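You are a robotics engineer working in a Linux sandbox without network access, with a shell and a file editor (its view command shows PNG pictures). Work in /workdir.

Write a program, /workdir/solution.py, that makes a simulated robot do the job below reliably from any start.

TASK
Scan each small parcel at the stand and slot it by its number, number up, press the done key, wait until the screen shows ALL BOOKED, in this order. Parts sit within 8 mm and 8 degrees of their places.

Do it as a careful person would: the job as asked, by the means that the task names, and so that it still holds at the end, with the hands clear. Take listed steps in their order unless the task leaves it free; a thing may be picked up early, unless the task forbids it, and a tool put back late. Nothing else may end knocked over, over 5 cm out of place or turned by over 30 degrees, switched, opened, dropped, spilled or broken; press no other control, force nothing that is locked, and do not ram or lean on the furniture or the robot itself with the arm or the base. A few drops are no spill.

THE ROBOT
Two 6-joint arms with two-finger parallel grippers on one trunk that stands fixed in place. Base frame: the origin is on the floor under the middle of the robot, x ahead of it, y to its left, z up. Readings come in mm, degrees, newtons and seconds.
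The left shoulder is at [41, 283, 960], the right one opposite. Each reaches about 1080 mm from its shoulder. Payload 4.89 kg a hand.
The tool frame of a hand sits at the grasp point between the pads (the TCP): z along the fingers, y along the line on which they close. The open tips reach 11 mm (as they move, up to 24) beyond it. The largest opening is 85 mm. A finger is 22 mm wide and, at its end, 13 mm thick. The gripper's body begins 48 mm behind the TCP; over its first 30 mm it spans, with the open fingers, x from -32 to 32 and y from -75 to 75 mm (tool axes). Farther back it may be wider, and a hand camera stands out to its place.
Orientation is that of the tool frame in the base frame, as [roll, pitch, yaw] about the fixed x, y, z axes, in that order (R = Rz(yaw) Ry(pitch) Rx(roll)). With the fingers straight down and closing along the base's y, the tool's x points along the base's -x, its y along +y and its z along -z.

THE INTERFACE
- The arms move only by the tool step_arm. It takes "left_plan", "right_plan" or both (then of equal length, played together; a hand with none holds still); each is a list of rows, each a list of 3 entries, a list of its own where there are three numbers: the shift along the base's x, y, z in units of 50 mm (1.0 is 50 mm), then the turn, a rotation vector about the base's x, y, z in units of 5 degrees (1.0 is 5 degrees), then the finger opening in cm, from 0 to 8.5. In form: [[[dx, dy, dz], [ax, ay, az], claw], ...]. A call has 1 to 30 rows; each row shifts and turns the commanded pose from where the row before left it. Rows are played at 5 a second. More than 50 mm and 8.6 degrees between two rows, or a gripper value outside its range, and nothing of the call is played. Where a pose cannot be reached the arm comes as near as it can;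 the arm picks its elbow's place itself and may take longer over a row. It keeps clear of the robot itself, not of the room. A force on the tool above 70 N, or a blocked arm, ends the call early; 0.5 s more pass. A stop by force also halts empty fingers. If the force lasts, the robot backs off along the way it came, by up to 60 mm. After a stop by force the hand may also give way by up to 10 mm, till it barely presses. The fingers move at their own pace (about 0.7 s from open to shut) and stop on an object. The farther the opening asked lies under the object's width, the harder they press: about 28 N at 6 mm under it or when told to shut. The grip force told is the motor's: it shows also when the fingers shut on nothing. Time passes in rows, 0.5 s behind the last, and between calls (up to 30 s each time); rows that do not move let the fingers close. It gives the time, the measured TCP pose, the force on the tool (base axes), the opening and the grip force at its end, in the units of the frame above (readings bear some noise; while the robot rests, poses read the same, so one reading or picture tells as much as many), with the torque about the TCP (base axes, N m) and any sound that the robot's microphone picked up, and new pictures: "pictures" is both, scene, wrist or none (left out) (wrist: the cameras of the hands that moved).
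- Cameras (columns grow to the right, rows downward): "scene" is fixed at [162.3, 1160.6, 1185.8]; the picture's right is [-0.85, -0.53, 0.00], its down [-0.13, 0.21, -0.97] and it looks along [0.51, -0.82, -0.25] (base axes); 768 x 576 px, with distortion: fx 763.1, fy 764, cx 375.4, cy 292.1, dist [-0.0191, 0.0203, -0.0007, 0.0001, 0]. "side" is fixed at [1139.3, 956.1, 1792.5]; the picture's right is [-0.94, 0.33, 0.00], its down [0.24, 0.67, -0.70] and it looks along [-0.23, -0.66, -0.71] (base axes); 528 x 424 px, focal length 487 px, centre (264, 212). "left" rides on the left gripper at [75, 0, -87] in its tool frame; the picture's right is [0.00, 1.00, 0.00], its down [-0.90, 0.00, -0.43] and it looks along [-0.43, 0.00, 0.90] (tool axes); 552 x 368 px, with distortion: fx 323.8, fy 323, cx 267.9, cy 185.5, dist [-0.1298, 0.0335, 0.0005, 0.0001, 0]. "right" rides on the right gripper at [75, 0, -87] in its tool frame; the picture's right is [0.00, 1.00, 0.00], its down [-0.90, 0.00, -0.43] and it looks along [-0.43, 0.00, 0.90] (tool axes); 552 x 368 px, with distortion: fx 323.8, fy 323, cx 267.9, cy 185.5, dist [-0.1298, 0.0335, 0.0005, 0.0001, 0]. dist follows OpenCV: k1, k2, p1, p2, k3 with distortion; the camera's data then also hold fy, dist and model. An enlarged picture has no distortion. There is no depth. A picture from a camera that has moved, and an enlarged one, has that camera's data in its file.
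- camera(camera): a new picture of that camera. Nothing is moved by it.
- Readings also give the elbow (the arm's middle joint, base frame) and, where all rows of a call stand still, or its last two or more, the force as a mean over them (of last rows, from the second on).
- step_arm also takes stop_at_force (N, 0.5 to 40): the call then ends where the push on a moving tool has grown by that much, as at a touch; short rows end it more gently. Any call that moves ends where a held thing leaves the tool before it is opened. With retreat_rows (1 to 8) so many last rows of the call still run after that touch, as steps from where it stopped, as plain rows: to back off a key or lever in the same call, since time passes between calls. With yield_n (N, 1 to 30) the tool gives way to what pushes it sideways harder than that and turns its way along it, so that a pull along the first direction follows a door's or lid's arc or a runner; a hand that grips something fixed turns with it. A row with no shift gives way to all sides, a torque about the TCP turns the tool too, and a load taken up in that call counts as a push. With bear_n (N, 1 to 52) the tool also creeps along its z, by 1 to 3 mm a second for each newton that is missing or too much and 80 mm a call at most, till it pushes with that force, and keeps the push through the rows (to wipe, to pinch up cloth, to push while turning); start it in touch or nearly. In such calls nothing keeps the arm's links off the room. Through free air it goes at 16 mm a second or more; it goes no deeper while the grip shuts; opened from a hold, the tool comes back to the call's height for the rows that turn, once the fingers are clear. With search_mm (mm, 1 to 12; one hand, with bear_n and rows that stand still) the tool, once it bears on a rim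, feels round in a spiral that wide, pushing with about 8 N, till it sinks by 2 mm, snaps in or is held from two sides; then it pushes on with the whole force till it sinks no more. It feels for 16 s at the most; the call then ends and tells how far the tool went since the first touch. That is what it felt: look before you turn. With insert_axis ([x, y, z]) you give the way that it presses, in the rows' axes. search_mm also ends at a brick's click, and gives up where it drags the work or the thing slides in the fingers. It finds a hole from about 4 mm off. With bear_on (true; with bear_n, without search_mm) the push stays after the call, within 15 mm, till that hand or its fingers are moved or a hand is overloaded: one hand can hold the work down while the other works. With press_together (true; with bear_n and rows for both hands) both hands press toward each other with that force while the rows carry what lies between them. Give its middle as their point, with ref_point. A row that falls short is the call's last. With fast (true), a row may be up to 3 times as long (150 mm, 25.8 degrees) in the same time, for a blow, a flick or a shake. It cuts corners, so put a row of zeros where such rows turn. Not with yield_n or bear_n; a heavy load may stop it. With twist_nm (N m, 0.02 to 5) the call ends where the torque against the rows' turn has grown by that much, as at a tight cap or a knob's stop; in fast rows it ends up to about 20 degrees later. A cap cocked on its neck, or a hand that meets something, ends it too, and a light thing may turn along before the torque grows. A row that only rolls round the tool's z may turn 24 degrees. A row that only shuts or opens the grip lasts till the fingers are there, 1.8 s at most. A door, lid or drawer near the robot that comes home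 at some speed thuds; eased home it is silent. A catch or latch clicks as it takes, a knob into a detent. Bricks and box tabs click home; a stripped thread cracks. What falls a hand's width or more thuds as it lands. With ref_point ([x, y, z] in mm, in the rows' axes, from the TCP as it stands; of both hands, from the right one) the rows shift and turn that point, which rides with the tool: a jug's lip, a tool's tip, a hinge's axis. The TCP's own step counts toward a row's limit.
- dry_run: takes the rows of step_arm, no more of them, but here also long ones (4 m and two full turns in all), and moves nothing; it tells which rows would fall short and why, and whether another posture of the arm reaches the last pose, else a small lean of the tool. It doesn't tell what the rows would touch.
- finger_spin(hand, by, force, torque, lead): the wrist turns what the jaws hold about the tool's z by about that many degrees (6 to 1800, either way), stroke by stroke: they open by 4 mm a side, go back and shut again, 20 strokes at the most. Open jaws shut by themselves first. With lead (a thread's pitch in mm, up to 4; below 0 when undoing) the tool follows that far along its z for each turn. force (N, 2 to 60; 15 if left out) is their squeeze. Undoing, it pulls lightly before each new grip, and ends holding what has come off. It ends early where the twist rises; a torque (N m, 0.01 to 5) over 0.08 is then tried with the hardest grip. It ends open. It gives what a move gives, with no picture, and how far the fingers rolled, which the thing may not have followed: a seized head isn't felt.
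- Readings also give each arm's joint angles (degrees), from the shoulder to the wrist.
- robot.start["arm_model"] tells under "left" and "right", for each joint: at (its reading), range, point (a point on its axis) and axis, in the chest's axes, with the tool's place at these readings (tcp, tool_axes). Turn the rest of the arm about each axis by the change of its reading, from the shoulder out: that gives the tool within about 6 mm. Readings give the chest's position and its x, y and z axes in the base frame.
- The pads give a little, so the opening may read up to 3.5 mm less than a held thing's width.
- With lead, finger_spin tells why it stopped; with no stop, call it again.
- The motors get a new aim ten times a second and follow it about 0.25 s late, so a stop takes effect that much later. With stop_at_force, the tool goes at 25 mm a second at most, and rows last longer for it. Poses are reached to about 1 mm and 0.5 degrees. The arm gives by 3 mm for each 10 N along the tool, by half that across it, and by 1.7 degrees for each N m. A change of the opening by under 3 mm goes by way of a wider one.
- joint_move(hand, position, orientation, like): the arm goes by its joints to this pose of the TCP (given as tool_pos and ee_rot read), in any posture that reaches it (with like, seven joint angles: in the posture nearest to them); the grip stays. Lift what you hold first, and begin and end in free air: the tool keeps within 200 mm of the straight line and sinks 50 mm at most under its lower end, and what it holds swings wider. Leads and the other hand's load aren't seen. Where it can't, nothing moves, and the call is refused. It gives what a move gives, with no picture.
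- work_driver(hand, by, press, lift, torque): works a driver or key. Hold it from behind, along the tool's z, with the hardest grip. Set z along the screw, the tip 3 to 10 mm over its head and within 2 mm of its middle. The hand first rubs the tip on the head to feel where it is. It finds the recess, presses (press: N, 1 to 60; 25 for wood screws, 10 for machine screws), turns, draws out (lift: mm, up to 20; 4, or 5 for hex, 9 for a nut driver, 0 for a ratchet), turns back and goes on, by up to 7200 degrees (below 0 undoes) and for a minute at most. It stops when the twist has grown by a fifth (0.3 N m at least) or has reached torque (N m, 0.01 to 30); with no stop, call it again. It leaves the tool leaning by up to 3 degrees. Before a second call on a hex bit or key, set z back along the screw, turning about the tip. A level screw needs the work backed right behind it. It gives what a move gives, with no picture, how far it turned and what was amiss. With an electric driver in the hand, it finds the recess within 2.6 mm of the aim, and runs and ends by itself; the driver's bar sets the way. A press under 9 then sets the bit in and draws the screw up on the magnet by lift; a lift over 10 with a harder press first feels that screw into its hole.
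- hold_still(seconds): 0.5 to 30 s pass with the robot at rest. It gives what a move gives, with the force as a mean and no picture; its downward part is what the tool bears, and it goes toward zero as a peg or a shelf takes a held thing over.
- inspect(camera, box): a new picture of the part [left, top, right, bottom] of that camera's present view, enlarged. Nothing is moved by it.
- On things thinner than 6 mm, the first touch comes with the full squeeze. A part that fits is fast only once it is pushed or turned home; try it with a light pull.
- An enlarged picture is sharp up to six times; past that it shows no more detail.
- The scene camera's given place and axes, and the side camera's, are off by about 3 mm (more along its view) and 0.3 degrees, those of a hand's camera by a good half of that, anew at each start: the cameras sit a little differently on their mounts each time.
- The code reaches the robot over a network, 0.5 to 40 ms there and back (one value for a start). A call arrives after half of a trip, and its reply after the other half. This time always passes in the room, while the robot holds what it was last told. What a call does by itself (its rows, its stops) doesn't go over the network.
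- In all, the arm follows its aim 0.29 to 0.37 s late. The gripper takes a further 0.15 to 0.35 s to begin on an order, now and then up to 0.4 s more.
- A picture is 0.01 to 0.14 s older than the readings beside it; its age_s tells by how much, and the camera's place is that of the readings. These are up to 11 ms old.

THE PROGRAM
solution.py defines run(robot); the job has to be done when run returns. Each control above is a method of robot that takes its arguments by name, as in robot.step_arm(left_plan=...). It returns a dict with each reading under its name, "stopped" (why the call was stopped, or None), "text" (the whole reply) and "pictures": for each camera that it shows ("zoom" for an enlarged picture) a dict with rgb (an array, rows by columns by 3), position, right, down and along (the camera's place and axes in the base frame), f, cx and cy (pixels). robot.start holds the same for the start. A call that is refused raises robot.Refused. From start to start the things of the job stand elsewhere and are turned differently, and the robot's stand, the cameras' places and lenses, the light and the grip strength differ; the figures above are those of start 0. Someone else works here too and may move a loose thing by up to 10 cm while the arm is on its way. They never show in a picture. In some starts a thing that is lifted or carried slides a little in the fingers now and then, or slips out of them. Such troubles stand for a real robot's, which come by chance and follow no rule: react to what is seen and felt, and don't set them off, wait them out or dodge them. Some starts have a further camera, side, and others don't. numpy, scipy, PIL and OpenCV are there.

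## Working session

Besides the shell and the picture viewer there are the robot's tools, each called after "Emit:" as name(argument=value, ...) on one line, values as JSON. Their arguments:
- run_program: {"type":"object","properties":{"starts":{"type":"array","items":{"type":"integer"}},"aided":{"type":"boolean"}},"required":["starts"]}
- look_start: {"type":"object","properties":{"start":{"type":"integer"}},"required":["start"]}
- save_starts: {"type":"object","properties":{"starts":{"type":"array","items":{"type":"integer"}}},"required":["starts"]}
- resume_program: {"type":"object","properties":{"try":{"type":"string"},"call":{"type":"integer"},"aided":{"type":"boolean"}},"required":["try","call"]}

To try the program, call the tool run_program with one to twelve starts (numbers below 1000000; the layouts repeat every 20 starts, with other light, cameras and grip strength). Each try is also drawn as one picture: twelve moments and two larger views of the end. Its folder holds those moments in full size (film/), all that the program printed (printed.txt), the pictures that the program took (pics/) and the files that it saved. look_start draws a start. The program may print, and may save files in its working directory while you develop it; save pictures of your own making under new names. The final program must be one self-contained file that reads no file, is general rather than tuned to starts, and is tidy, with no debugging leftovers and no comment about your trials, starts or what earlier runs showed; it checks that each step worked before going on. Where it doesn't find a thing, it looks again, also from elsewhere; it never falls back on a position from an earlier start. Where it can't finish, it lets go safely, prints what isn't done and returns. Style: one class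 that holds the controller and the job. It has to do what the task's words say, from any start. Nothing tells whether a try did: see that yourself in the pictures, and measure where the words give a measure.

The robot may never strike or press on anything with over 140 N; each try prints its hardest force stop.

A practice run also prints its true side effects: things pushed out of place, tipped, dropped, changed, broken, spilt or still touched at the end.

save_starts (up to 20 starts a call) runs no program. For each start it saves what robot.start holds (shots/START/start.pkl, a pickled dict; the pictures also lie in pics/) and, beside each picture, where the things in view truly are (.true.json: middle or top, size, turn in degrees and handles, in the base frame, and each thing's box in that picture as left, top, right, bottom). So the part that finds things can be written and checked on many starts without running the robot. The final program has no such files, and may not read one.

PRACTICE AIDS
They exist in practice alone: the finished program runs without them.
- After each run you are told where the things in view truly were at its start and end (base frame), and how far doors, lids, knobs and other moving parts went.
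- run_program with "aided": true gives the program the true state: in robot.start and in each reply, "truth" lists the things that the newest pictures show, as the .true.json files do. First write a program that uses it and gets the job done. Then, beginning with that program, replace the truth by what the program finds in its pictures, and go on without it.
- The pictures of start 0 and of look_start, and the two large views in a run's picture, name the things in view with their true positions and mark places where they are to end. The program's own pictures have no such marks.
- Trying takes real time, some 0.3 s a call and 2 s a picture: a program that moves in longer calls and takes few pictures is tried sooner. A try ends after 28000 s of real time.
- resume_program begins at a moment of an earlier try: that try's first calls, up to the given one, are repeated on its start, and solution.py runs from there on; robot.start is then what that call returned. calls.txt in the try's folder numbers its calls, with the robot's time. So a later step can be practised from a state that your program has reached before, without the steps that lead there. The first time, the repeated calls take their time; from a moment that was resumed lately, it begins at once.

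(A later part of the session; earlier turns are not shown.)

```bash
cd /workdir/dev; sed -n 420,680p p5_job.py
```

```text
    def next_grasp(self, todo):
        """The next step: a parcel that the left hand can take to its slot, else one to bring nearer; or None.

        One that rests on top of something comes first, then the easy ones, beginning in front of the scanner."""
        def rank(grasp):
            return grasp.cost + 2 * grasp.parcel.tries + distance(grasp.pose, self.scanner @ frame(-130 * X)) / 100

        direct, relay = [("left", True)], [(hand, False) for hand in HANDS]
        raised = [parcel for parcel in todo if parcel.pose[2, 3] > self.table + PARCEL_HEIGHT + 12]
        stages = ((direct, 4), (relay, 4), (direct, 9), (relay, 9), (direct + relay, np.inf))
        for parcels, (uses, limit) in itertools.product((raised, todo), stages):
            grasps = [self.plan_grasp(hand, parcel, for_slot, limit) for parcel in parcels for hand, for_slot in uses]
            if any(grasps):
                return min(filter(None, grasps), key=rank)
        return None

    def free_spot(self, hand):
        """A floor for the held parcel, with room round it, from which the left hand can take it upright."""
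        load = self.loads[hand]
        known = np.vstack(self.footprints + [self.key[:2, 3], apply(self.tray @ box(*TRAY_BOX), 0.7 * CORNERS)[:, :2]])
        tabletop = cv2.convexHull(np.float32(known))
        others = self.obstacles() + self.snags
        spots = []
        for x, y in itertools.product(*(np.arange(low, high, 25) for low, high in zip(known.min(0), known.max(0)))):
            if cv2.pointPolygonTest(tabletop, (x, y), True) < 10:
                continue
            for yaw in (0, 25, -25, 60):
                floor = level_pose((x, y, self.table), yaw)
                pose = self.standing(load.parcel, load.hold, floor)
                if self.reaches(hand, shifted(pose, 110 * Z), 12, 140) \
                        and self.reaches("left", shifted(floor, 200 * Z), 25):
                    room = min(gap([floor @ box((-65, -45, 0), (65, 45, 90))], others),
                               gap(pose @ gripper_boxes(60), others))
                    spots.append((min(room, 45) - distance(floor, self.pose(hand)) / 40 - abs(yaw) / 10, room, floor))
        _, room, floor = max(spots, key=lambda spot: spot[0], default=(0, 0, None))
        if room < 3:
            raise RuntimeError("there is no free spot on the table")
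        return floor

    # ------------------------------------------------------------ handling a parcel

    def check_load(self, hand):
        load = self.loads[hand]
        if load and (self.opening(hand) < 0.7 * PARCEL_WIDTH or "left the tool" in (self.readings["stopped"] or "")):
            self.loads[hand], load.parcel.lost_at = None, self.pose(hand)[:3, 3]
            raise RuntimeError(f"parcel {load.parcel.number} slipped out of the {hand} hand")

    def label_in_hand(self, hand, number, hold):
        """How the parcel sits between the fingers, as the hand's camera sees it near the given hold; or None."""
        view, pose = self.look(hand), self.pose(hand)
        fit = fit_print(view, "label", number, pose @ hold, tilting=True)
        if fit.score < 0.88:
            guesses = [rate_print(view, "label", number, pose @ frame((x, 0, z), turn(Y, pitch)) @ hold)
                       for x in range(-24, 25, 3) for z in range(-24, 9, 4) for pitch in range(-24, 25, 12)]
            for guess in sorted(guesses, key=lambda guess: -guess.score)[:6]:
                again = fit_print(view, "label", number, guess.pose, tilting=True)
                fit = max(fit, again, key=lambda fit: fit.score)
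        return np.linalg.inv(pose) @ fit.pose if fit.score > 0.85 else None

    def update_hold(self, hand):
        """Looks how the held parcel sits now. Tells whether it could be seen."""
        load = self.loads[hand]
        hold = self.label_in_hand(hand, load.parcel.number, load.hold)
        if hold is not None:
            load.hold = hold
        return hold is not None

    def hover(self, grasp):
        """The pose on the way to a grasp at which the fingers just clear any parcel."""
        return shifted(grasp.pose, (self.ceiling() + FINGER_REACH + 2 - grasp.pose[2, 3]) * grasp.way)

    def approach(self, grasp):
        """Brings the hand over a parcel, following it if it was moved. Gives the grasp as planned from there."""
        hand, parcel = grasp.hand, grasp.parcel
        for _ in range(5):
            self.claws[hand] = max(grasp.opening, 60)
            hover = self.hover(grasp)
            self.travel(hand, hover)
            self.see_again(hand, parcel)
            grasp = self.plan_grasp(hand, parcel, grasp.for_slot)
            if grasp is None:
                raise RuntimeError(f"parcel {parcel.number} can't be taken that way any more")
            change = np.abs(self.hover(grasp) - hover)
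            if change[:3, 3].max() < 14 and change[:3, :3].max() < 0.2:
                return grasp
        raise RuntimeError(f"parcel {parcel.number} keeps moving")

    def pick(self, grasp):
        """Takes a parcel and lifts it."""
        hand, parcel = grasp.hand, grasp.parcel
        grasp = self.approach(grasp)
        parcel.failed.append(grasp.name)
        self.claws[hand] = grasp.opening
        self.settle(hand, self.hover(grasp))
        for goal in (shifted(grasp.pose, 18 * grasp.way), grasp.pose):
            if self.feel(hand, goal, 4):
                self.move(hand, shifted(self.pose(hand), 15 * grasp.way), self.hover(grasp))
                raise RuntimeError(f"a finger met something on its way down to parcel {parcel.number}")
        self.set_claw(hand, SHUT)
        if not PARCEL_WIDTH - 9 < self.opening(hand) < PARCEL_WIDTH + 3:
            self.set_claw(hand, min(WIDE_OPEN, max(grasp.opening, self.opening(hand) + 6)))
            self.move(hand, self.hover(grasp))
            raise RuntimeError(f"the fingers did not close on the sides of parcel {parcel.number}")
        here, lift = self.pose(hand), self.lift_for(parcel)
        self.loads[hand] = SimpleNamespace(parcel=parcel, hold=np.linalg.inv(here) @ parcel.pose)
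        parcel.pose = None
        self.move(hand, shifted(here, 15 * grasp.way), shifted(here, lift * grasp.way), pace=25.0)
        self.update_hold(hand)
        parcel.failed.clear()

    def set_down(self, hand, floor, rim):
        """Stands the held parcel on a floor that lies so far below a rim, lets go and looks at it."""
        load = self.loads[hand]
        parcel = load.parcel

        def over(height, nudge=0.0):
            return shifted(self.standing(parcel, load.hold, floor), height * Z + nudge * floor[:3, 0])

        def snagged():
            self.snags.append(shifted(floor, PARCEL_HEIGHT * Z) @ parcel_box(PARCEL_HEIGHT))
            self.move(hand, shifted(self.pose(hand), 15 * Z), over(clear), pace=25.0)
            return RuntimeError(f"parcel {parcel.number} met something on its way down")

        clear = self.ceiling() + 12 - floor[2, 3]
        unturned = frame(over(clear)[:3, 3], self.pose(hand)[:3, :3])
        if rim and self.reaches(hand, unturned):
            self.travel(hand, unturned)
        self.travel(hand, over(clear))
        if not self.update_hold(hand) and rim:
            raise RuntimeError(f"the label of parcel {parcel.number} can't be seen in the hand")
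        self.settle(hand, over(clear))
        if self.feel(hand, over(rim + 14), 8):
            raise snagged()
        for nudge in (0, 0, 2, -2, 4, -4):
            self.update_hold(hand)
            self.settle(hand, over(rim + 9, nudge))
            if not (rim and self.feel(hand, over(rim - 7, nudge), 3)):
                break
            self.move(hand, over(rim + 12))
        else:
            raise snagged()
        self.feel(hand, over(-5), 4)
        rest = self.pose(hand) @ load.hold
        if rest[2, 3] - parcel.height - floor[2, 3] > 6:
            raise snagged()
        self.loads[hand], parcel.lost_at = None, rest[:3, 3]
        self.set_claw(hand, self.opening(hand) + 9)
        self.move(hand, shifted(self.pose(hand), 45 * Z), over(clear), pace=25.0)
        self.see_again(hand, parcel)

    def scan(self):
        """Passes the held parcel's waybill along the scanner's window till the screen names its slot."""
        load = self.loads["left"]
        parcel = load.parcel
        for side, (far, drop) in itertools.product((90, -90), ((115, 15), (150, 15), (210, 30), (170, -5))):
            sweep = [self.scanner @ level_pose((-far, aside, parcel.height / 2 - drop), side) @ np.linalg.inv(load.hold)
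                     for aside in (-32, 32)]
            if all(self.reaches("left", pose) for pose in sweep):
                self.travel("left", sweep[0])
                self.move("left", sweep[1], pace=12.0)
                if self.screen_comes_to(["SLOT", parcel.number], 2):
                    parcel.scanned = True
                    return
        raise RuntimeError(f"the scanner does not read parcel {parcel.number}")

    def handle(self, grasp):
        """Takes a parcel by way of the scanner to its slot, or else to a spot where the left hand gets at it."""
        parcel = grasp.parcel
        parcel.tries += 1
        self.pick(grasp)
        if grasp.for_slot:
            if not parcel.scanned:
                self.scan()
            self.set_down("left", self.slot(parcel.number), SLOT_DEPTH)
            if not self.is_slotted(parcel):
                raise RuntimeError(f"parcel {parcel.number} does not sit right in its slot")
        else:
            self.set_down(grasp.hand, self.free_spot(grasp.hand), 0)

    def free_hand(self):
        """Brings the working hand up, and puts down what it still holds."""
        hand = self.working
        self.take_turn(hand, self.pose(hand))
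        self.rise(hand)
        if self.loads[hand]:
            self.set_down(hand, self.free_spot(hand), 0)
        self.set_claw(hand, WIDE_OPEN)

    # ------------------------------------------------------------ the whole

    def persist(self, step, troubles):
        """Repeats a step till it tells that it is done, through so many troubles at the most."""
        for attempt in range(troubles):
            try:
                if attempt and self.table is not None:
                    self.free_hand()
                while not step():
                    pass
                return
            except (RuntimeError, self.robot.Refused) as trouble:
                print(f"{trouble}; trying again")
        raise RuntimeError("there were too many troubles")

    def survey(self):
        self.find_tray()
        self.scanner = self.find_bar("left", red_window, "scanner")
        self.find_key()
        self.calibrate_right()
        self.screen = self.find_bar("right", count_line, "screen")
        self.find_parcels()
        return True

    def unfinished(self):
        return [parcel for parcel in self.parcels.values() if not (parcel.scanned and self.is_slotted(parcel))]

    def slot_next(self):
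        """Deals with one parcel. Tells whether all are scanned and in their slots."""
        for parcel in self.missing():
            if parcel.lost_at is not None and parcel.pose is None:
                self.search(parcel)
                parcel.lost_at = None
        if not self.unfinished():
            self.check_tray()
            return not self.unfinished()
        grasp = self.next_grasp([parcel for parcel in self.unfinished() if parcel.pose is not None and parcel.tries < 12])
        if grasp is None:
            return True
        self.handle(grasp)
        return False

    def press_key(self):
        """Presses the done key with shut fingers, and waits for the screen's answer."""
        self.find_key()
        self.set_claw("left", SHUT)
        near = shifted(self.key, (FINGER_REACH + 10) * Z)
        self.travel("left", shifted(near, 100 * Z))
        self.move("left", shifted(near, 30 * Z))
        self.settle("left", near)
        touched = self.feel("left", shifted(near, -22 * Z), 8)
        self.move("left", shifted(near, 140 * Z))
        self.set_claw("left", WIDE_OPEN)
        if not self.screen_comes_to(["ALL", "BOOKED"], 30 if touched else 5):
            raise RuntimeError("the screen does not show ALL BOOKED")
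        return True

    def run(self):
        self.persist(self.survey, 3)
        self.persist(self.slot_next, 30)
        if not self.unfinished():
            self.persist(self.press_key, 3)
            print("All ten parcels are booked.")


def run(robot):
    ParcelBooker(robot).run()
```

```bash
cd /workdir/dev; cat p1_geometry.py p2_pictures.py
```

```text
# ---------------------------------------------------------------- geometry

def turn(axis, degrees):
    """Rotation matrix about a unit axis."""
    return cv2.Rodrigues(np.radians(degrees) * np.asarray(axis, float))[0]


def heading(v):
    """Direction of a vector in the table plane, in degrees."""
    return float(np.degrees(np.arctan2(v[1], v[0])))


def wrap(degrees, period=360.0):
    return (degrees + period / 2) % period - period / 2


def frame(position, axes=None):
    """A pose as a 4 x 4 matrix."""
    pose = np.eye(4)
    pose[:3, 3] = position
    if axes is not None:
        pose[:3, :3] = axes
    return pose


def apply(pose, points):
    return np.asarray(points, float) @ pose[:3, :3].T + pose[:3, 3]


def tilt_of(pose):
    """Angle between a pose's z axis and the vertical, in degrees."""
    return float(np.degrees(np.arccos(np.clip(pose[2, 2], -1, 1))))


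def shifted(pose, shift):
    return frame(pose[:3, 3] + shift, pose[:3, :3])


def level_pose(position, yaw):
    return frame(position, turn(Z, yaw))


def hand_pose(position, yaw=0.0, pitch=0.0, roll=0.0):
    """A hand's pose. Its z points to the wrist, its y is the closing line, and the camera is on its -x side."""
    return frame(position, turn(Z, yaw) @ turn(Y, -pitch) @ turn(X, roll))


def aimed(eye, target):
    """The hand's pose that puts its camera at eye, with the target in sight and clear of the fingers."""
    sight = np.subtract(target, eye)
    pitch = np.degrees(np.arctan2(np.hypot(*sight[:2]), -sight[2])) - CAMERA_SLOPE + 3
    return hand_pose(eye, heading(sight), pitch) @ frame(-CAMERA_PLACE)


def box(low, high):
    """A box, as the matrix that maps the cube from -1 to 1 onto it."""
    return frame(np.add(high, low) / 2, np.diag(np.subtract(high, low) / 2))


def gap(these, those):
    """The narrowest gap between two sets of boxes, along the best separating axis; below 0 if they overlap."""
    if not len(these) or not len(those):
        return np.inf
    these, those = np.repeat(these, len(those), 0), np.tile(those, (len(these), 1, 1))
    offsets = (these - those)[:, :3, 3:]
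    edges = np.concatenate([these[:, :3, :3], those[:, :3, :3]], 2)

    def apart(axes, pairs):
        axes = axes / np.linalg.norm(axes, axis=2, keepdims=True)
        return (np.abs(axes @ offsets[pairs])[..., 0] - np.abs(axes @ edges[pairs]).sum(2)).max(1)

    faces = edges.swapaxes(1, 2)
    gaps = apart(faces, slice(None))
    close = gaps < gaps.min() + 15
    across = np.cross(faces[close, :3, None], faces[close, None, 3:]).reshape(-1, 9, 3) + 1e-3 * Z
    gaps[close] = np.maximum(gaps[close], apart(across, close))
    return float(gaps.min())


def swept(boxes, way, heights=(0, 20, 45, 75, 110)):
    """Boxes at several heights as they rise along a way."""
    return np.concatenate([frame(height * way) @ np.array(boxes) for height in heights])


@functools.lru_cache(None)
def gripper_boxes(opening):
    """The gripper in the hand's frame: three boxes for each finger, then links, body, camera and plug."""
    half = opening / 2
    joint = 74.4 - np.sqrt(57.15 ** 2 - (half - 4.9) ** 2)
    side = [box((-11, half, joint - 43), (11, half + 13, joint - 12)),
            box((-14, half, joint - 12), (14, half + 17, joint + 8)),
            box((-14, half + 10, joint - 4), (14, half + 32, joint + 14)),
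            box((-20, 58, 30), (20, 77, 95))]
    return np.array([np.diag([1, sign, 1, 1]) @ part for part in side for sign in (1, -1)]
                    + [box((-32, -45, 46), (32, 45, 100)), box((-40, -40, 100), (40, 40, 290)),
                       box((-100, -15, 80), (-35, 15, 125)), box((35, -15, 78), (55, 15, 120))])


def parcel_box(height):
    """The room that a parcel may take, in the frame of its label."""
    return box((-PARCEL_LENGTH / 2, -PARCEL_WIDTH / 2, -height), (PARCEL_LENGTH / 2, PARCEL_WIDTH / 2, 0))


def arm_geometry(model, chest):
    """The base and the link lengths of an arm."""
    points, axes = np.array(model["point"], float), np.array(model["axis"], float)
    tool = np.array(model["tool_axes"], float)[2]
    to_wrist = (model["tcp"] - points[5]) @ tool
    links = sum(np.linalg.norm(np.cross(points[end] - points[begin], axes[1])) for begin, end in ((1, 3), (3, 4)))
    return SimpleNamespace(base=points[0] + chest, links=links, to_wrist=to_wrist,
                           offset=(model["tcp"] - to_wrist * tool - points[0]) @ axes[1],
                           across_wrist=abs((points[6] - points[4]) @ axes[5]))


def arm_posture(arm, pose):
    """For a pose of the hand: the arm's direction, how much reach it has to spare, and the wrist's roll."""
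    up = pose[:3, 2]
    wrist = pose[:3, 3] + arm.to_wrist * up - arm.base
    azimuth = heading(wrist) - np.degrees(np.arcsin(np.clip(arm.offset / np.hypot(*wrist[:2]), -1, 1)))
    normal = turn(Z, azimuth)[:, 1]
    ahead = np.cross(normal, up)
    ahead /= np.linalg.norm(ahead)
    spare = arm.links - np.linalg.norm(np.cross(wrist - arm.across_wrist * ahead, normal))
    return azimuth, spare, heading((pose[:3, 0] @ ahead, -pose[:3, 1] @ ahead))


def distance(pose, other):
    """How far apart two poses are in the table plane."""
    return float(np.linalg.norm(pose[:2, 3] - other[:2, 3]))


# ---------------------------------------------------------------- pictures

def make_view(picture, mount=np.eye(4)):
    """A picture without its distortion, with the camera's pose corrected by the error of its mount."""
    u, _, v = np.linalg.svd(np.array([picture[name] for name in ("right", "down", "along")], float).T)
    k = np.array([[picture["f"], 0, picture["cx"] - 0.5],
                  [0, picture.get("fy", picture["f"]), picture["cy"] - 0.5],
                  [0, 0, 1]])
    rgb = np.asarray(picture["rgb"], np.float32)
    valid = np.ones(rgb.shape[:2], np.float32)
    if "dist" in picture:
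        wide = k + [[0, 0, 40], [0, 0, 24], [0, 0, 0]]
        maps = cv2.initUndistortRectifyMap(k, np.array(picture["dist"], float), None, wide,
                                           (rgb.shape[1] + 80, rgb.shape[0] + 48), cv2.CV_32FC1)
        rgb = cv2.remap(rgb, *maps, cv2.INTER_CUBIC, borderMode=cv2.BORDER_REPLICATE)
        valid, k = cv2.remap(valid, *maps, cv2.INTER_NEAREST), wide
    mounted = frame(picture["position"], u @ v)
    return SimpleNamespace(rgb=cv2.GaussianBlur(rgb, (0, 0), 0.6), valid=valid, k=k, mounted=mounted, pose=mounted @ mount)


def project(view, points):
    """Pixel places of points."""
    local = (np.asarray(points, float) - view.pose[:3, 3]) @ view.pose[:3, :3] @ view.k.T
    return local[..., :2] / np.maximum(local[..., 2:], 1.0)


def rays(view, pixels):
    """Unit directions of sight through pixels."""
    pixels = np.asarray(pixels, float).reshape(-1, 2)
    along = np.c_[pixels, np.ones(len(pixels))] @ np.linalg.inv(view.k).T @ view.pose[:3, :3].T
    return along / np.linalg.norm(along, axis=1, keepdims=True)


def on_level(view, pixels, z):
    """Where the lines of sight through pixels meet the level z."""
    along, eye = rays(view, pixels), view.pose[:3, 3]
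    return eye + along * ((z - eye[2]) / np.minimum(along[:, 2], -1e-3))[:, None]


def grid(shape, step):
    """Points of a rectangle in its own plane; rows run along x, columns along y."""
    x, y = np.meshgrid(*(step * (np.arange(n) - (n - 1) / 2) for n in shape), indexing="ij")
    return np.stack([x, y, np.zeros_like(x)], -1)


def rectify(view, plane, shape, step, image=None):
    """The picture, or an image like it, as it lies on the grid(shape, step) of a plane."""
    corner = plane[:3, 3] - step * plane[:3, :2] @ (np.array(shape) - 1) / 2
    spans = np.column_stack([step * plane[:3, 1], step * plane[:3, 0], corner - view.pose[:3, 3]])
    return cv2.warpPerspective(view.rgb if image is None else image, view.k @ view.pose[:3, :3].T @ spans,
                               shape[::-1], flags=cv2.INTER_LINEAR | cv2.WARP_INVERSE_MAP)


def visible(view, plane, shape, step):
    """Which points of that grid lie in the picture."""
    ahead = (apply(plane, grid(shape, step)) - view.pose[:3, 3]) @ view.pose[:3, 2] > 10
    return (rectify(view, plane, shape, step, view.valid) > 0.99) & ahead


def yellowness(rgb):
    red, green, blue = np.moveaxis(rgb, -1, 0)
    return np.clip(np.minimum(1.5 * green - 0.5 * red, 2.5 * red - 1.4 * green) - blue, 0, None)


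def hide(view, boxes):
    """Marks what lies behind these boxes as not seen."""
    for part in boxes:
        outline = cv2.convexHull(np.int32(project(view, apply(part, CORNERS)).clip(-5000, 5000)))
        cv2.fillConvexPoly(view.valid, outline, 0)


def triangulate(sightings):
    """The point nearest to the lines of sight of (view, pixel) pairs, and its farthest miss; None if too alike."""
    lines = [(view.pose[:3, 3], rays(view, pixel)[0]) for view, pixel in sightings]
    across = [np.eye(3) - np.outer(along, along) for _, along in lines]
    if len(lines) < 2 or np.linalg.eigvalsh(sum(across))[0] < 0.01:
        return None, np.inf
    point = np.linalg.solve(sum(across), sum(part @ eye for part, (eye, _) in zip(across, lines)))
    return point, max(np.linalg.norm(part @ (point - eye)) for part, (eye, _) in zip(across, lines))


def largest_patch(view, mask, least):
    """The pixels of the largest patch of a mask, if it is large enough and wholly in sight."""
    count, patches, stats, _ = cv2.connectedComponentsWithStats(np.uint8(mask))
    if count < 2 or stats[1:, cv2.CC_STAT_AREA].max() < least:
        return None
    patch = patches == 1 + stats[1:, cv2.CC_STAT_AREA].argmax()
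    if view.valid[cv2.dilate(np.uint8(patch), np.ones((7, 7))) > 0].min() < 1:
        return None
    return np.argwhere(patch)[:, ::-1].astype(float)


def red_window(view):
    red, green, blue = np.moveaxis(view.rgb, -1, 0)
    return largest_patch(view, (red > 130) & (np.maximum(green, blue) < 0.3 * red), 30)


def count_line(view):
    """The screen's line of green letters on black."""
    red, green, blue = np.moveaxis(view.rgb, -1, 0)
    ground = cv2.morphologyEx(green, cv2.MORPH_OPEN, np.ones((11, 11)))
    letters = (green - ground > 45) & (ground < 0.55 * green) & (green - red > 25) & (green - blue > 12)
    return largest_patch(view, cv2.morphologyEx(np.uint8(letters), cv2.MORPH_CLOSE, np.ones((5, 21))), 200)


def locate_bar(sightings):
    """The pose of a level bar from its pixels in several views; x points away from the cameras."""
    point, miss = triangulate([(view, pixels.mean(0)) for view, pixels in sightings])
    if miss > 10:
        return None
    yaws = []
    for view, pixels in sightings:
        middle = pixels.mean(0)
        along = np.linalg.svd(pixels - middle, full_matrices=False)[2][0] * np.ptp(pixels, axis=0).max() / 2
        ends = on_level(view, [middle - along, middle + along], point[2])
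        away = np.cross(ends[1] - ends[0], Z)
        yaws.append(away * np.sign(away @ (point - view.pose[:3, 3])))
    return level_pose(point, heading(sum(yaws)))


def green_key(view, z):
    """The place of a round green key in a pale housing, whose top is at the level z; or None."""
    plane, shape = frame(on_level(view, view.k[:2, 2], z)[0]), (600, 700)
    red, green, blue = np.moveaxis(rectify(view, plane, shape, 1.0), -1, 0)
    mask = (green > 1.5 * red + 5) & (green > 1.2 * blue) & (green > 45) & visible(view, plane, shape, 1.0)
    for outline in cv2.findContours(np.uint8(mask), cv2.RETR_EXTERNAL, cv2.CHAIN_APPROX_NONE)[0]:
        (column, row), radius = cv2.minEnclosingCircle(outline)
        if 10 < radius < 20 and cv2.contourArea(outline) > 0.7 * np.pi * radius ** 2:
            ring = cv2.circle(np.zeros(shape, np.uint8), (round(column), round(row)), round(radius) + 5, 1, 2) > 0
            if np.median(red[ring] / (green[ring] + 1)) > 0.8 and np.median(red[ring]) > 50:
                return apply(plane, (row - (shape[0] - 1) / 2, column - (shape[1] - 1) / 2, 0))
    return None


def edge_maps(views, plane, size, step):
    """How clearly (0 to 1) the views agree on edges that lie in a plane: those across its x, and across its y."""
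    total, count = np.zeros((2, size, size), np.float32), np.zeros((size, size), np.float32)
    for view in views:
        shade = np.log(np.maximum(rectify(view, plane, (size, size), step), 0) + 20)
        seen = cv2.erode(np.uint8(visible(view, plane, (size, size), step)), np.ones((7, 7)))
        for part, (rows, columns) in zip(total, ((1, 0), (0, 1))):
            slope = cv2.blur(cv2.Sobel(shade, -1, columns, rows), (1 + 4 * rows, 1 + 4 * columns))
            strength = cv2.dilate(np.abs(slope).max(2) / step, np.ones((1 + 2 * rows, 1 + 2 * columns)))
            part += seen * np.log(np.tanh(4 * strength) + 0.05)
        count += seen
    return np.exp(total / np.maximum(count, 1)) * (count > 1)


def rectangles(views, middle, width, half, yaws, step):
    """For each turn, the best place near a point for a level side of a parcel: (score, pose) with x along it."""
    size = round(2 * half / step)
    long, short = round(0.95 * PARCEL_LENGTH / step / 2), round(width / step / 2)
    for yaw in yaws:
        plane = level_pose(middle, yaw)
        ends, sides = edge_maps(views, plane, size, step)
        ends = cv2.dilate(cv2.blur(ends, (2 * short - 3, 1)), np.ones((2 * round(2 / step) + 1, 1)))
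        sides = cv2.blur(sides, (1, 2 * long - 5))
        four = np.array([np.roll(part, sign * shift, axis) for sign in (1, -1)
                         for part, shift, axis in ((ends, long, 0), (sides, short, 1))])
        scores = (four.min(0) + four.mean(0))[long:-long, short:-short] / 2
        row, column = np.unravel_index(scores.argmax(), scores.shape)
        yield scores.max(), plane @ frame(grid((size, size), step)[row + long, column + short])
```

```bash
cd /workdir/dev; cat debug.py exp1.py state.py mkstate.py body.py plansim.py
```

```text
# ---- development wrapper (not part of the final program)
import pickle, time, traceback
np.set_printoptions(precision=1, suppress=True, linewidth=170)
NUM={114:7,118:2,121:10,125:5,116:3,120:9,124:1,115:6,119:4,122:8}
RESCAN=True
class Debug(ParcelBooker):
    truth={}
    def log(s,*a):
        with open('log.txt','a') as f: print(f"[{s.readings['time_s']:.0f}s c{s.robot.n}]",*a,file=f)
    def tr(s,n):
        t=s.robot.truth.get(n)
        return t and (t['centre'],t['yaw'],t['tilt'])
    def handle(s,g):
        rel=np.linalg.inv(g.parcel.pose)@g.pose
        s.log('HANDLE',g.parcel.number,g.hand,'slot' if g.for_slot else 'relay','cost %.1f room %.1f open %d tilt %.0f way %.1f'%(g.cost,g.room,g.opening,tilt_of(g.pose),np.hypot(*g.way[:2])),rel[:3,3],g.pose[:3,3])
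        try: super().handle(g)
        except RuntimeError as e:
            s.log('TROUBLE',e,s.tr(g.parcel.number),s.pose(g.hand)[:3,3])
            if 'slipped' in str(e): s.robot.camera(camera='scene'); s.robot.camera(camera=g.hand); s.log('SLIP',s.robot.truth.get(g.parcel.number))
            raise
        p=g.parcel
        if g.for_slot:
            r=np.linalg.inv(s.slot(p.number))@p.pose; s.log('  slotted',r[:3,3],'%.1f'%wrap(heading(r[:,0]),180),s.tr(p.number))
    def update_hold(s,h):
        old=s.loads[h].hold; ok=super().update_hold(h); new=s.loads[h].hold; E=np.linalg.inv(old)@new
        rv=np.degrees(cv2.Rodrigues(E[:3,:3])[0].ravel())
        if not ok or np.abs(new-old)[:3,3].max()>1.2 or np.abs(rv).max()>1.2: s.log('  hold',ok,new[:3,3],'change',(new-old)[:3,3],rv)
        return ok
    def feel(s,h,g,f):
        r=super().feel(h,g,f)
        if r and (not s.loads[h] or s.pose(h)[2,3]-g[2,3]>8 or s.pose(h)[2,3]-g[2,3]<2): s.log('  touch',s.pose(h)[:3,3]-g[:3,3])
        return r
    def read_screen(s):
        t=super().read_screen(); s.log('  screen',t.message[-2:],t.count); return t
    def approach(s,g):
        old=g.parcel.pose; g=super().approach(g); d=(g.parcel.pose-old)[:3,3]
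        t=s.robot.truth.get(g.parcel.number)
        s.log('  approach: update',d,'error',t and g.parcel.pose[:3,3]-(t['centre'][:2]+[t['foot_top_z'][1]]),'room %.1f open %d'%(g.room,g.opening)); return g
    def survey(s):
        super().survey()
        s.log('tray',s.tray[:3,3],'%.2f'%heading(s.tray[:,0]),'scanner',s.scanner[:3,3],'%.0f'%heading(s.scanner[:,0]),'screen',s.screen[:3,3],'%.0f'%heading(s.screen[:,0]),'key',s.key[:3,3],'mounts',s.mounts['left'][:3,3],s.mounts['right'][:3,3])
        s.log('missing',[p.number for p in s.missing()],[(n,p.pose[:3,3]-(s.robot.truth[n]['centre'][:2]+[s.robot.truth[n]['foot_top_z'][1]])) for n,p in s.parcels.items() if p.pose is not None and n in s.robot.truth and np.abs(p.pose[:3,3]-(s.robot.truth[n]['centre'][:2]+[s.robot.truth[n]['foot_top_z'][1]])).max()>4]); return True
    def scan(s):
        super().scan()
        if RESCAN and sum(p.scanned for p in s.parcels.values())==2:
            s.travel('left',shifted(s.pose('left'),(-100,-150,0))); s.readings.update(s.robot.hold_still(seconds=8)); s.log('RESCAN'); s.read_screen(); super().scan(); s.log('RESCAN done')
    def search(s,p):
        super().search(p); s.log('  search',p.number,p.pose is not None and (p.pose[:3,3],round(tilt_of(p.pose))),s.tr(p.number))
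class Spy:
    def __init__(s,r): s.r=r; s.n=0; s.start=r.start; s.Refused=r.Refused; s.truth={}; s.take(r.start)
    def take(s,o):
        for t in o.get('truth') or []:
            if t['name']=='small parcel':
                n=NUM[max(t['size'])]; old=s.truth.get(n); s.truth[n]=t
    def __getattr__(s,k):
        def f(**kw):
            s.n+=1; o=getattr(s.r,k)(**kw); s.take(o)
            ex=[l for l in o['text'].split('\n') if not l.startswith(('left_','right_','chest','time','left j','right j','taken')) and 'as much as was asked' not in l and 'of its own' not in l]
            if ex: print(f'c{s.n}',k,ex,file=open('log.txt','a'))
            if o.get('pictures'):
                st=getattr(s,'job',None)
                pickle.dump(dict(truth=o.get('truth'),st={a:b for a,b in st.readings.items() if a not in('pictures','arm_model','truth')},mounts=st.mounts,screen=st.screen,table=st.table,tray=st.tray),open(f'c{s.n:03d}.pkl','wb'))
            return o
        return f
def run(robot):
    spy=Spy(robot); job=spy.job=Debug(spy); t=time.time()
    try: job.run()
    except Exception: job.log('CRASH',traceback.format_exc()[-900:]); print('CRASH')
    job.log('END real %.0f s'%(time.time()-t),'unfinished',[p.number for p in job.unfinished()] if job.tray is not None else None)

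def true_label(j,n,facing):
    t=j.robot.truth[n]; a=turn(Z,t['yaw'])[:,0]; nn=np.cross(Z,a); nn*=np.sign(nn@facing)
    j.parcels[n].height=t['size'][2]
    return frame(np.array(t['centre'])+nn*t['size'][2]/2,np.column_stack([a,np.cross(nn,a),nn]))
def tip(j,hand,n,e=10,force=4,lean=0,step=3,upto=75,chunkn=30,bear=True,amax=45):
    p=j.parcels[n]; P=p.pose; nn=P[:3,2]; up=P[:3,1]*np.sign(P[2,1]); k=np.cross(nn,up)
    pivot=P[:3,3]-p.height*nn-21*up
    yaw=heading(-nn); opts=[frame(0,turn(k,lean))@hand_pose(0,yaw+y) for y in (0,180)]
    tips=np.array([(x,y,-24.) for x in (-11,11) for y in (-13,13)])
    def support(R,m):
        c=tips@R[:3,:3].T; h=c@m; return c[h<h.min()+0.5].mean(0)
    c=pivot+42*up+e*nn
    opts=[shifted(R,c-support(R,turn(k,3)@up)) for R in opts]
    H=min(opts,key=lambda H:abs(arm_posture(j.arms[hand],H)[2]))
    j.claws[hand]=0
    j.travel(hand,shifted(H,90*Z)); j.move(hand,shifted(H,25*Z)); j.settle(hand,shifted(H,12*Z))
    t=ParcelBooker.feel(j,hand,shifted(H,-8*Z),2); out=[(j.pose(hand)-H)[:3,3]]
    pose=prev=j.pose(hand); poses=[]
    j.play(hand,[pose]*5,bear_n=force,bear_on=True)
    for th in np.arange(step/2,upto,step):
        r=pose[:3,3]+support(pose,turn(k,th)@up)-pivot
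        pose=shifted(pose,turn(k,step)@r-r) if th>amax else frame(pivot)@frame(0,turn(k,step))@frame(-pivot)@pose; poses.append(pose)
    for i in range(0,len(poses),chunkn):
        here=j.pose(hand); chunk=[shifted(q,(here-prev)[:3,3]) for q in poses[i:i+chunkn]]
        j.play(hand,chunk,**(dict(bear_n=force,bear_on=True) if bear else {})); prev=poses[i:i+chunkn][-1]
        j.shot(); F=np.array(j.readings[hand+'_ft_force'])
        out.append('%d: dz %.1f F %.1f %.1f th %d'%((i+len(chunk))*step,(j.pose(hand)-prev)[2,3],F@nn,F[2],90-j.tr(n)[2]))
    here=j.pose(hand); j.move(hand,shifted(here,-15*nn+15*Z),shifted(here,-25*nn+40*Z),pace=5.); j.move(hand,shifted(here,-25*nn+150*Z))
    j.robot.camera(camera='scene'); j.log(dict(e=e,force=force,amax=amax,step=step),*out,'after',j.tr(n))
    return j.tr(n)[2]<10
def topple(j,hand,n,way):
    t=j.robot.truth[n]; a=turn(Z,t['yaw'])[:,0]; nn=np.cross(Z,a); nn*=np.sign(nn@way)
    c=np.r_[t['centre'][:2],t['foot_top_z'][1]+12]; H=hand_pose(c-50*nn,wrap(heading(nn),180))
    j.parcels[n].pose=None; j.travel(hand,shifted(H,90*Z)); j.move(hand,H); j.move(hand,shifted(H,65*nn),pace=8.); j.move(hand,shifted(H,65*nn+90*Z)); j.robot.camera(camera='scene')
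def setup(robot):
    j=restore(robot,Debug)
    j.robot.camera(camera='scene')
    for n,t in j.robot.truth.items():
        p=j.parcels[n]; p.height=t['size'][2]; p.certainty=np.eye(3)*.01
        if t['tilt']<2: p.pose=level_pose(t['centre'][:2]+[t['foot_top_z'][1]],t['yaw'])
    return j
def run(robot):
    j=setup(robot)
    try:
        j.parcels[4].pose=true_label(j,4,-Y); j.parcels[7].pose=true_label(j,7,X)
        j.free_spot=lambda h: level_pose((720,-370,j.table),0)
        j.handle(j.plan_grasp('right',j.parcels[6],False))
        j.shot=lambda: j.robot.camera(camera='scene')
        for kw in (dict(e=20,force=8,step=2.5,chunkn=6),dict(e=20,force=8,step=2.5,chunkn=30),dict(e=26,force=8,step=2.5,chunkn=30),dict(e=14,force=8,step=2.5,chunkn=30),dict(e=22,force=8,step=2.5,chunkn=30,amax=28),dict(e=22,force=5,step=2.5,chunkn=30,amax=38)):
            j.parcels[4].pose=true_label(j,4,-Y)
            if tip(j,'left',4,**kw): topple(j,'right',4,-Y)
    except Exception: j.log('CRASH',traceback.format_exc()[-500:])
    print(open('log.txt').read())

ARM={'left': {'at': [12.19, 9.16, 0.0, 94.89, 104.05, 89.97, 12.19], 'range': [[-170.0, 170.0], [-95.0, 112.0], [0.0, 0.0], [2.0, 164.0], [-66.0, 273.0], [-170.0, 170.0], [-175.0, 175.0]], 'point': [[60.0, 420.0, 0.0], [30.9, 285.1, 0.0], [30.9, 285.1, 0.0], [124.6, 398.9, 419.6], [496.3, 318.6, 324.4], [469.5, 194.5, 324.4], [567.2, 173.3, 224.4]], 'axis': [[0.0, 0.0, -1.0], [0.2111, 0.9775, 0.0], [0.0, 0.0, 0.0], [0.2111, 0.9775, 0.0], [-0.2111, -0.9775, 0.0], [0.9775, -0.2111, -0.0001], [0.0002, 0.0006, 1.0]], 'slides': [False, False, False, False, False, False, False], 'tcp': [567.2, 173.2, 82.4], 'tool_axes': [[-1.0, 0.0, 0.0002], [0.0, 1.0, -0.0006], [-0.0002, -0.0006, -1.0]]}, 'right': {'at': [-11.98, 11.28, 0.0, 99.91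, 111.18, 90.0, -11.98], 'range': [[-170.0, 170.0], [-95.0, 112.0], [0.0, 0.0], [2.0, 164.0], [-66.0, 273.0], [-170.0, 170.0], [-175.0, 175.0]], 'point': [[60.0, -420.0, 0.0], [88.6, -285.0, 0.0], [88.6, -285.0, 0.0], [142.8, -430.4, 416.8], [500.3, -506.3, 275.2], [526.7, -382.0, 275.2], [624.5, -402.8, 175.2]], 'axis': [[0.0, 0.0, 1.0], [0.2075, 0.9782, 0.0], [0.0, 0.0, 0.0], [0.2075, 0.9782, 0.0], [-0.2075, -0.9782, 0.0], [-0.9782, 0.2075, 0.0], [0.0, 0.0, -1.0]], 'slides': [False, False, False, False, False, False, False], 'tcp': [624.5, -402.8, 33.1], 'tool_axes': [[-1.0, 0.0, 0.0], [0.0, 1.0, 0.0], [0.0, 0.0, -1.0]]}}
LENS={'f': 323.8, 'cx': 267.9, 'cy': 185.5}
def restore(robot,cls):
    spy=Spy(robot); spy.start=dict(robot.start); spy.start['arm_model']=ARM; spy.start['chest position']=[0,0,960.]; spy.start['pictures']=dict(right=LENS)
    if 'left_tool_pos' not in spy.start: spy.start.update(robot.hold_still(seconds=0.5)); spy.start['pictures']=dict(right=LENS)
    j=spy.job=cls(spy); j.mounts=dict(left=np.array([[1.0, -0.00115, -0.00262, 1.08194], [0.00114, 0.99999, -0.00298, -1.54148], [0.00262, 0.00298, 0.99999, 1.55234], [0.0, 0.0, 0.0, 1.0]]),right=np.array([[1.0, -0.00076, 0.00061, -0.37937], [0.00076, 1.0, 0.00051, -1.1133], [-0.00061, -0.00051, 1.0, 2.70733], [0.0, 0.0, 0.0, 1.0]]))
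    j.tray=np.array([[0.99999, 0.00451, 0.0, 638.24832], [-0.00451, 0.99999, 0.0, 469.20034], [0.0, 0.0, 1.0, 773.97257], [0.0, 0.0, 0.0, 1.0]]); j.table=739.9725653805501; j.screen=np.array([[0.99992, 0.01254, 0.0, 1096.01342], [-0.01254, 0.99992, 0.0, -172.09843], [0.0, 0.0, 1.0, 899.10213], [0.0, 0.0, 0.0, 1.0]])
    j.scanner=frame([927.24832, 61.20034, 928.97257]); j.key=frame([722.24832, 61.20034, 766.97257])
    j.footprints=[np.array([638.24832, 469.20034])+p for p in ((60,-480),(70,-830),(360,-820),(320,-500))]
    return j
import sys,pickle,glob,numpy as np
run=sys.argv[1]; start=int(run.split('start')[-1])%20
d=pickle.load(open(sorted(glob.glob(run+'/c*.pkl'))[-1],'rb'))
s=pickle.load(open(f'/workdir/shots/{start}/start.pkl','rb'))
L=lambda a:np.round(a,5).tolist()
t=d['tray'][:3,3]
open('/workdir/dev/state.py','w').write(f"""
ARM={s['arm_model']!r}
LENS={ {k:s['pictures']['right'][k] for k in ('f','cx','cy')}!r}
def restore(robot,cls):
    spy=Spy(robot); spy.start=dict(robot.start); spy.start['arm_model']=ARM; spy.start['chest position']=[0,0,960.]; spy.start['pictures']=dict(right=LENS)
    if 'left_tool_pos' not in spy.start: spy.start.update(robot.hold_still(seconds=0.5)); spy.start['pictures']=dict(right=LENS)
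    j=spy.job=cls(spy); j.mounts=dict(left=np.array({L(d['mounts']['left'])}),right=np.array({L(d['mounts']['right'])}))
    j.tray=np.array({L(d['tray'])}); j.table={d['table']}; j.screen=np.array({L(d['screen'])})
    j.scanner=frame({L(t+(289,-408,155))}); j.key=frame({L(t+(84,-408,-7))})
    j.footprints=[np.array({L(t[:2])})+p for p in ((60,-480),(70,-830),(360,-820),(320,-500))]
    return j
""")
import sys; sys.path.insert(0,'/workdir/dev')
from rp import *
def cases():
    for run,n,c0,c1,cen,yaw,H,top in (('011_start19',7,86,161,(928,419),111,72,816),('011_start19',6,642,715,(751,-143),179,90,786),('011_start19',8,799,862,(988,-147),-40,78,783),('010_start19',8,573,609,(1087,-327),-69,78,783)):
        V=[]
        for c,f,d in shots('/workdir/runs/'+run):
            if c0<=c<=c1 and 'scene' not in f and 'zoom' not in f:
                v=view_of(f,d); v.c=c; v.T=truths(d)
                if visible(v,frame((*cen,top)),(7,7),25.).all(): V.append(v)
        yield n,np.array([*cen,top],float),yaw,H,V
if __name__=='__main__':
    ims=[]
    for n,cen,yaw,H,V in cases():
        print(n,[(v.c,(v.pose[:3,3]-cen).round()) for v in V])
        for v in (V*5)[:5]: ims.append(img(rectify(v,frame(cen),(300,300),1.0)*1.3))
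    mont(ims,'/workdir/pics/body.png',5,280)
import sys,glob,json,time; sys.path.insert(0,'/workdir/dev')
from rp import *
def layout(s):
    T={}; off=None
    for f in glob.glob(f'/workdir/shots/{s}/pics/*.true.json'):
        for t in json.load(open(f))['things']:
            if t['name']=='small parcel': T[NUM[max(t['size'])]]=t
            if t['name']=='done key': off=np.r_[(t.get('centre') or t.get('top'))[:2],0]-(723,60,0)
            if t['name']=='arrivals screen' and off is None: off=np.r_[(t.get('centre') or t.get('top'))[:2],0]-(1125,-170,0)
    return T,off
class R:
    class Refused(Exception): pass
class Sim(ParcelBooker):
    def __init__(s,start,rng=None):
        r=R(); r.start=pickle.load(open(f'/workdir/shots/{start}/start.pkl','rb')); super().__init__(r)
        T,off=layout(start); s.table=740; s.out=[]
        s.tray=frame(off+(638,468,774)); s.scanner=frame(off+(927,60,929)); s.screen=frame(off+(1094,-171,900)); s.key=frame(off+(722,60,767))
        s.P={h:super(Sim,s).pose(h) for h in HANDS}
        for n,t in T.items():
            p=s.parcels[n]; p.height=t['size'][2]; p.pose=level_pose(t['centre'][:2]+[740+p.height],t['yaw']); s.footprints.append(p.pose[:2,3])
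        for n in set(NUMBERS)-set(T):
            p=s.parcels[n]; p.height=80; p.pose=s.slot(n)@frame(80*Z); p.scanned=True
        if rng:
            for n in rng.choice(list(T),2,replace=False):
                p=s.parcels[n]
                for _ in range(60):
                    d=rng.uniform(-100,100,2)
                    q=shifted(p.pose,np.r_[d,0])@level_pose(0,rng.uniform(-20,20))
                    if np.hypot(*d)<100 and q[0,3]>630+off[0] and gap([q@parcel_box(p.height)],s.obstacles(but=p))>1: p.pose=q; break
    def pose(s,h): return s.P[h]
    def opening(s,h): return 44 if s.claws[h]==0 else s.claws[h]
    def play(s,h,poses,**k):
        for p in poses:
            if not s.reaches(h,p,-3,178): s.out.append(f'unreach {h} {p[:3,3]} {arm_posture(s.arms[h],p)[1]:.0f}'); break
        s.P[h]=poses[-1]
        if s.loads[h]: s.last=poses[-1]@s.loads[h].hold
        return False
    def see_again(s,h,p):
        if p.pose is None: p.pose=shifted(s.last,5*Z)
    def update_hold(s,h): return True
    def screen_comes_to(s,*a): return True
    def check_tray(s): pass
    def handle(s,g):
        s.out.append('%d%s%s(%.0f,t%.0f)'%(g.parcel.number,g.hand[0],'S' if g.for_slot else '-',g.cost,tilt_of(g.pose))); super().handle(g)
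if __name__=='__main__':
    cv2.setNumThreads(1)
    a,b,seed=map(int,sys.argv[1:4])
    for st in range(a,b):
        j=Sim(st,np.random.default_rng(seed*100+st) if seed else None); t=time.process_time()
        j.stand_by('right')
        try: j.persist(j.slot_next,4)
        except RuntimeError as e: print(e)
        print(st,'%.0fs'%(time.process_time()-t),' '.join(j.out),'LEFT',[(p.number,p.pose is not None and p.pose[:2,3],p.pose is not None and round(heading(p.pose[:,0]))) for p in j.unfinished()],flush=True)
```

```bash
cd /workdir/dev; grep -n "^def " p3_prints.py p4_screen.py; sed -n '/^def fit_label/,/^def tag_place/p' p3_prints.py | head -150; cat rp.py mont.py
```

```text
p3_prints.py:3:def loops_of(outline):
p3_prints.py:7:def ink_loops(kind, number):
p3_prints.py:14:def drawing(kind, number):
p3_prints.py:26:def print_edges(kind, number):
p3_prints.py:48:def align_print(view, kind, number, pose, tilting=False, reaches=(3, 3, 2, 1.5, 1, 1, 1)):
p3_prints.py:82:def likeness(values, others):
p3_prints.py:87:def rate_print(view, kind, number, pose):
p3_prints.py:104:def underlined(fit):
p3_prints.py:111:def fit_print(view, kind, number, pose, tilting=False):
p3_prints.py:115:def fit_label(view, number, pose):
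p3_prints.py:123:def certainty_of(fit):
p3_prints.py:131:def yellow_quads(view):
p3_prints.py:143:def sloping_labels(view, known):
p3_prints.py:168:def search_shapes(kind, step):
p3_prints.py:184:def print_candidates(view, kind, plane, half, most):
p3_prints.py:201:def read_print(view, kind, guess):
p3_prints.py:217:def fit_mount(fits):
p3_prints.py:245:def tag_place(number):
p3_prints.py:251:def tag_pose(tray, number):
p3_prints.py:255:def tray_through(places):
p3_prints.py:264:def tags_in(view, tray):
p3_prints.py:276:def tray_in(view, z):
p4_screen.py:4:def word_shape(word):
p4_screen.py:11:def read_word(ink):
p4_screen.py:24:def read_line(ink, letters):
p4_screen.py:35:def screen_text(view, screen):
def fit_label(view, number, pose):
    """Fits a label at any slope; one that is nearly level is taken to be level."""
    fit = fit_print(view, "label", number, pose, tilting=True)
    if tilt_of(fit.pose) < 5:
        return fit_print(view, "label", number, level_pose(fit.pose[:3, 3], heading(fit.pose[:3, 0])))
    return fit


def certainty_of(fit):
    """The inverse covariance of a label's place; a picture tells less along the line of sight than across it."""
    sight = (fit.pose - fit.view.pose)[:3, 3]
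    far = np.linalg.norm(sight)
    along = np.outer(sight, sight) / far ** 2
    return fit.share ** 8 * (along / (0.4 + (far / 250) ** 2) ** 2 + (np.eye(3) - along) / (far / 500) ** 2)


def yellow_quads(view):
    """The corners of the yellow patches that have four."""
    yellow = yellowness(view.rgb) / (view.rgb[..., 1] + 10)
    for level in (0.2, 0.28, 0.36, 0.45):
        mask = cv2.morphologyEx(np.uint8(yellow > level), cv2.MORPH_CLOSE, np.ones((3, 3)))
        for outline in cv2.findContours(mask, cv2.RETR_EXTERNAL, cv2.CHAIN_APPROX_SIMPLE)[0]:
            hull = cv2.convexHull(outline)
            corners = cv2.approxPolyDP(hull, 0.04 * cv2.arcLength(hull, True), True)[:, 0]
            if len(corners) == 4 and cv2.contourArea(hull) > 250:
                yield np.float32(corners)


def sloping_labels(view, known):
    """Fits of labels at any slope and height, to the yellow patches that lie at none of the known places."""
    width, height = PRINTS["label"][0]
    corners = np.array([[-1, -1, 0], [-1, 1, 0], [1, 1, 0], [1, -1, 0]]) * (height / 2, width / 2, 0)
    fits = []
    for quad in yellow_quads(view):
        if any(cv2.pointPolygonTest(quad, tuple(pixel), False) > 0
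               for pixel in project(view, known + [fit.pose[:3, 3] for fit in fits])):
            continue
        poses = []
        for first in range(4):
            _, spins, places, _ = cv2.solvePnPGeneric(corners, np.roll(quad, first, 0), view.k, None,
                                                      flags=cv2.SOLVEPNP_IPPE)
            poses += [view.pose @ frame(place.ravel(), cv2.Rodrigues(spin)[0])
                      for spin, place in zip(spins, places) if np.isfinite(spin).all()]
        guesses = sorted((rate_print(view, "label", number, pose) for number in NUMBERS for pose in poses),
                         key=lambda guess: -guess.score)
        if guesses and guesses[0].score > 0.3:
            fit = max((fit_label(view, guess.number, guess.pose) for guess in guesses[:5]), key=lambda fit: fit.score)
            fit = max(fit, read_print(view, "label", fit.pose), key=lambda fit: fit.score)
            fits += [fit] * (fit.score > 0.9)
    return fits


@functools.lru_cache(None)
def search_shapes(kind, step):
    """A print with no particular number, turned all the way round."""
    paper = np.mean([1 - sum(drawing(kind, number)) for number in NUMBERS], 0)
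    size = 2 * round((np.hypot(*PRINTS[kind][0]) / 2 + 2) / step) + 1
    disc = cv2.getStructuringElement(cv2.MORPH_ELLIPSE, (size, size)).astype(np.float32)
    middle = (np.array(paper.shape[::-1]) - 1) / 2
    shapes = {}
    for yaw in range(0, 180, 9):
        matrix = cv2.getRotationMatrix2D(tuple(middle), yaw, 1 / step)
        matrix[:, 2] += size // 2 - middle
        shape = cv2.warpAffine((paper + paper[::-1, ::-1]) / 2, matrix, (size, size))
        shape = (shape - shape.sum() / disc.sum()) * disc
        shapes[yaw] = shape / np.linalg.norm(shape)
    return shapes, disc


def print_candidates(view, kind, plane, half, most):
    """Likely poses of prints within a square part of a plane."""
    step = 2.0
    shape = (round(2 * half / step),) * 2
    inside = visible(view, plane, shape, step)
    yellow = yellowness(rectify(view, plane, shape, step)) * inside
    shapes, disc = search_shapes(kind, step)
    spread = cv2.filter2D(yellow ** 2, -1, disc) - cv2.filter2D(yellow, -1, disc) ** 2 / disc.sum()
    matches = np.stack([cv2.filter2D(yellow, -1, turned) for turned in shapes.values()])
    best = matches.max(0) / np.sqrt(np.maximum(spread, 0) + 30 * disc.sum()) * inside
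    peaks = np.argwhere((best == cv2.dilate(best, np.ones((15, 15)))) & (best > 0.5))
    peaks = sorted(map(tuple, peaks), key=lambda peak: -best[peak])[:most]
    points = grid(shape, step)
    return [plane @ frame(points[peak], turn(Z, list(shapes)[matches[:, peak[0], peak[1]].argmax()]))
            for peak in peaks]


def read_print(view, kind, guess):
    """The best fit of any number near a guess, either way round."""
    def ranked(pose):
        fits = [rate_print(view, kind, number, pose @ frame(0, turn(Z, yaw)))
                for number in NUMBERS for yaw in (0, 180)]
        return sorted(fits, key=lambda fit: -fit.score)

    best = ranked(guess)[0]
    for _ in range(2):
        if best.score < 0.2:
            break
        fits = [fit_print(view, kind, fit.number, fit.pose) for fit in ranked(best.pose)[:3]]
        best = max(fits, key=lambda fit: fit.score)
    return best


def fit_mount(fits):
    """The error of a camera's mount, and the places of the prints, from sightings of them from several sides."""
    numbers = [number for number in NUMBERS if sum(fit.number == number for fit in fits) > 2]
    fits = [fit for fit in fits if fit.number in numbers]
    if len(numbers) < 3:
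        return None, {}
    which = [numbers.index(fit.number) for fit in fits]
    cameras = np.linalg.inv([fit.view.mounted for fit in fits])
    seen = np.array([apply(np.linalg.inv(fit.view.pose), fit.pose[:3, 3]) for fit in fits])

    def mount_of(values):
        return frame(values[:3], cv2.Rodrigues(np.radians(values[3:6]))[0])

    def misses(values):
        places = np.c_[values[6:].reshape(-1, 3)[which], np.ones(len(fits))]
        local = (np.linalg.inv(mount_of(values)) @ cameras @ places[..., None])[:, :3, 0]
        angles = local[:, :2] / local[:, 2:] - seen[:, :2] / seen[:, 2:]
        return np.r_[1200 * angles.ravel(), values[:3] / 6, values[3:6] / 0.5]

    guess = [np.median([fit.pose[:3, 3] for fit in fits if fit.number == number], 0) for number in numbers]
    values = np.r_[np.zeros(6), np.ravel(guess)]
    for loss, scale in (("soft_l1", 2.0), ("cauchy", 1.5)):
        values = least_squares(misses, values, loss=loss, f_scale=scale, max_nfev=60).x
    if np.median(np.abs(misses(values))) > 2:
        return None, {}
    return mount_of(values), dict(zip(numbers, values[6:].reshape(-1, 3)))


def tag_place(number):
import sys,glob,pickle; sys.path.insert(0,'/workdir/dev')
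import numpy as np,cv2,geo
from lib import *
from mont import mont
np.set_printoptions(precision=1,suppress=True,linewidth=200)
NUM={114:7,118:2,121:10,125:5,116:3,120:9,124:1,115:6,119:4,122:8}
def shots(run):
    "yields call number, png, dict"
    calls=[l.split() for l in open(run+'/calls.txt').read().split('\n') if 'inspect' in l or 'camera' in l]
    fs=sorted([f for f in glob.glob(run+'/pics/*.png') if not f.split('/')[-1].startswith('000')],key=lambda f:int(f.split('/')[-1].split('_')[0]))
    for c,f in zip(calls,fs):
        try: yield int(c[0]),f,pickle.load(open(f'{run}/c{int(c[0]):03d}.pkl','rb'))
        except FileNotFoundError: pass
def view_of(f,d):
    h='left' if 'left' in f else 'right'
    v=make_view(geo.loadpic(f),d['mounts'][h])
    if 'zoom' not in f:
        st=d['st']; P=frame(st[h+'_tool_pos'],Rotation.from_euler('xyz',st[h+'_ee_rot'],degrees=True).as_matrix()@TOOL_TO_HAND)
        hide(v,P@gripper_boxes(round(st[h+'_gripper_width']))[:6]); v.hand=P
    return v
def truths(d):
    return {NUM[max(t['size'])]:t for t in d['truth'] or [] if t['name']=='small parcel'}
def img(a): return a[...,::-1].clip(0,255).astype(np.uint8)
import sys,cv2,numpy as np
def mont(files,out,cols=3,w=552):
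    ims=[]
    for f in files:
        im=cv2.imread(f) if isinstance(f,str) else f
        im=cv2.resize(im,(w,int(im.shape[0]*w/im.shape[1])),interpolation=cv2.INTER_AREA if im.shape[1]>w else cv2.INTER_CUBIC)
        if isinstance(f,str): cv2.putText(im,f.split('/')[-1][:-4],(3,14),0,0.5,(0,255,255),1)
        ims.append(im)
    rows=[]
    for i in range(0,len(ims),cols):
        r=ims[i:i+cols]; H=max(x.shape[0] for x in r)
        r=[np.pad(x,((0,H-x.shape[0]),(0,0),(0,0))) for x in r]+[np.zeros((H,w,3),np.uint8)]*(cols-len(r))
        rows.append(np.hstack(r))
    cv2.imwrite(out,np.vstack(rows))
if __name__=='__main__': mont(sys.argv[4:],sys.argv[1],int(sys.argv[2]),int(sys.argv[3]))
```

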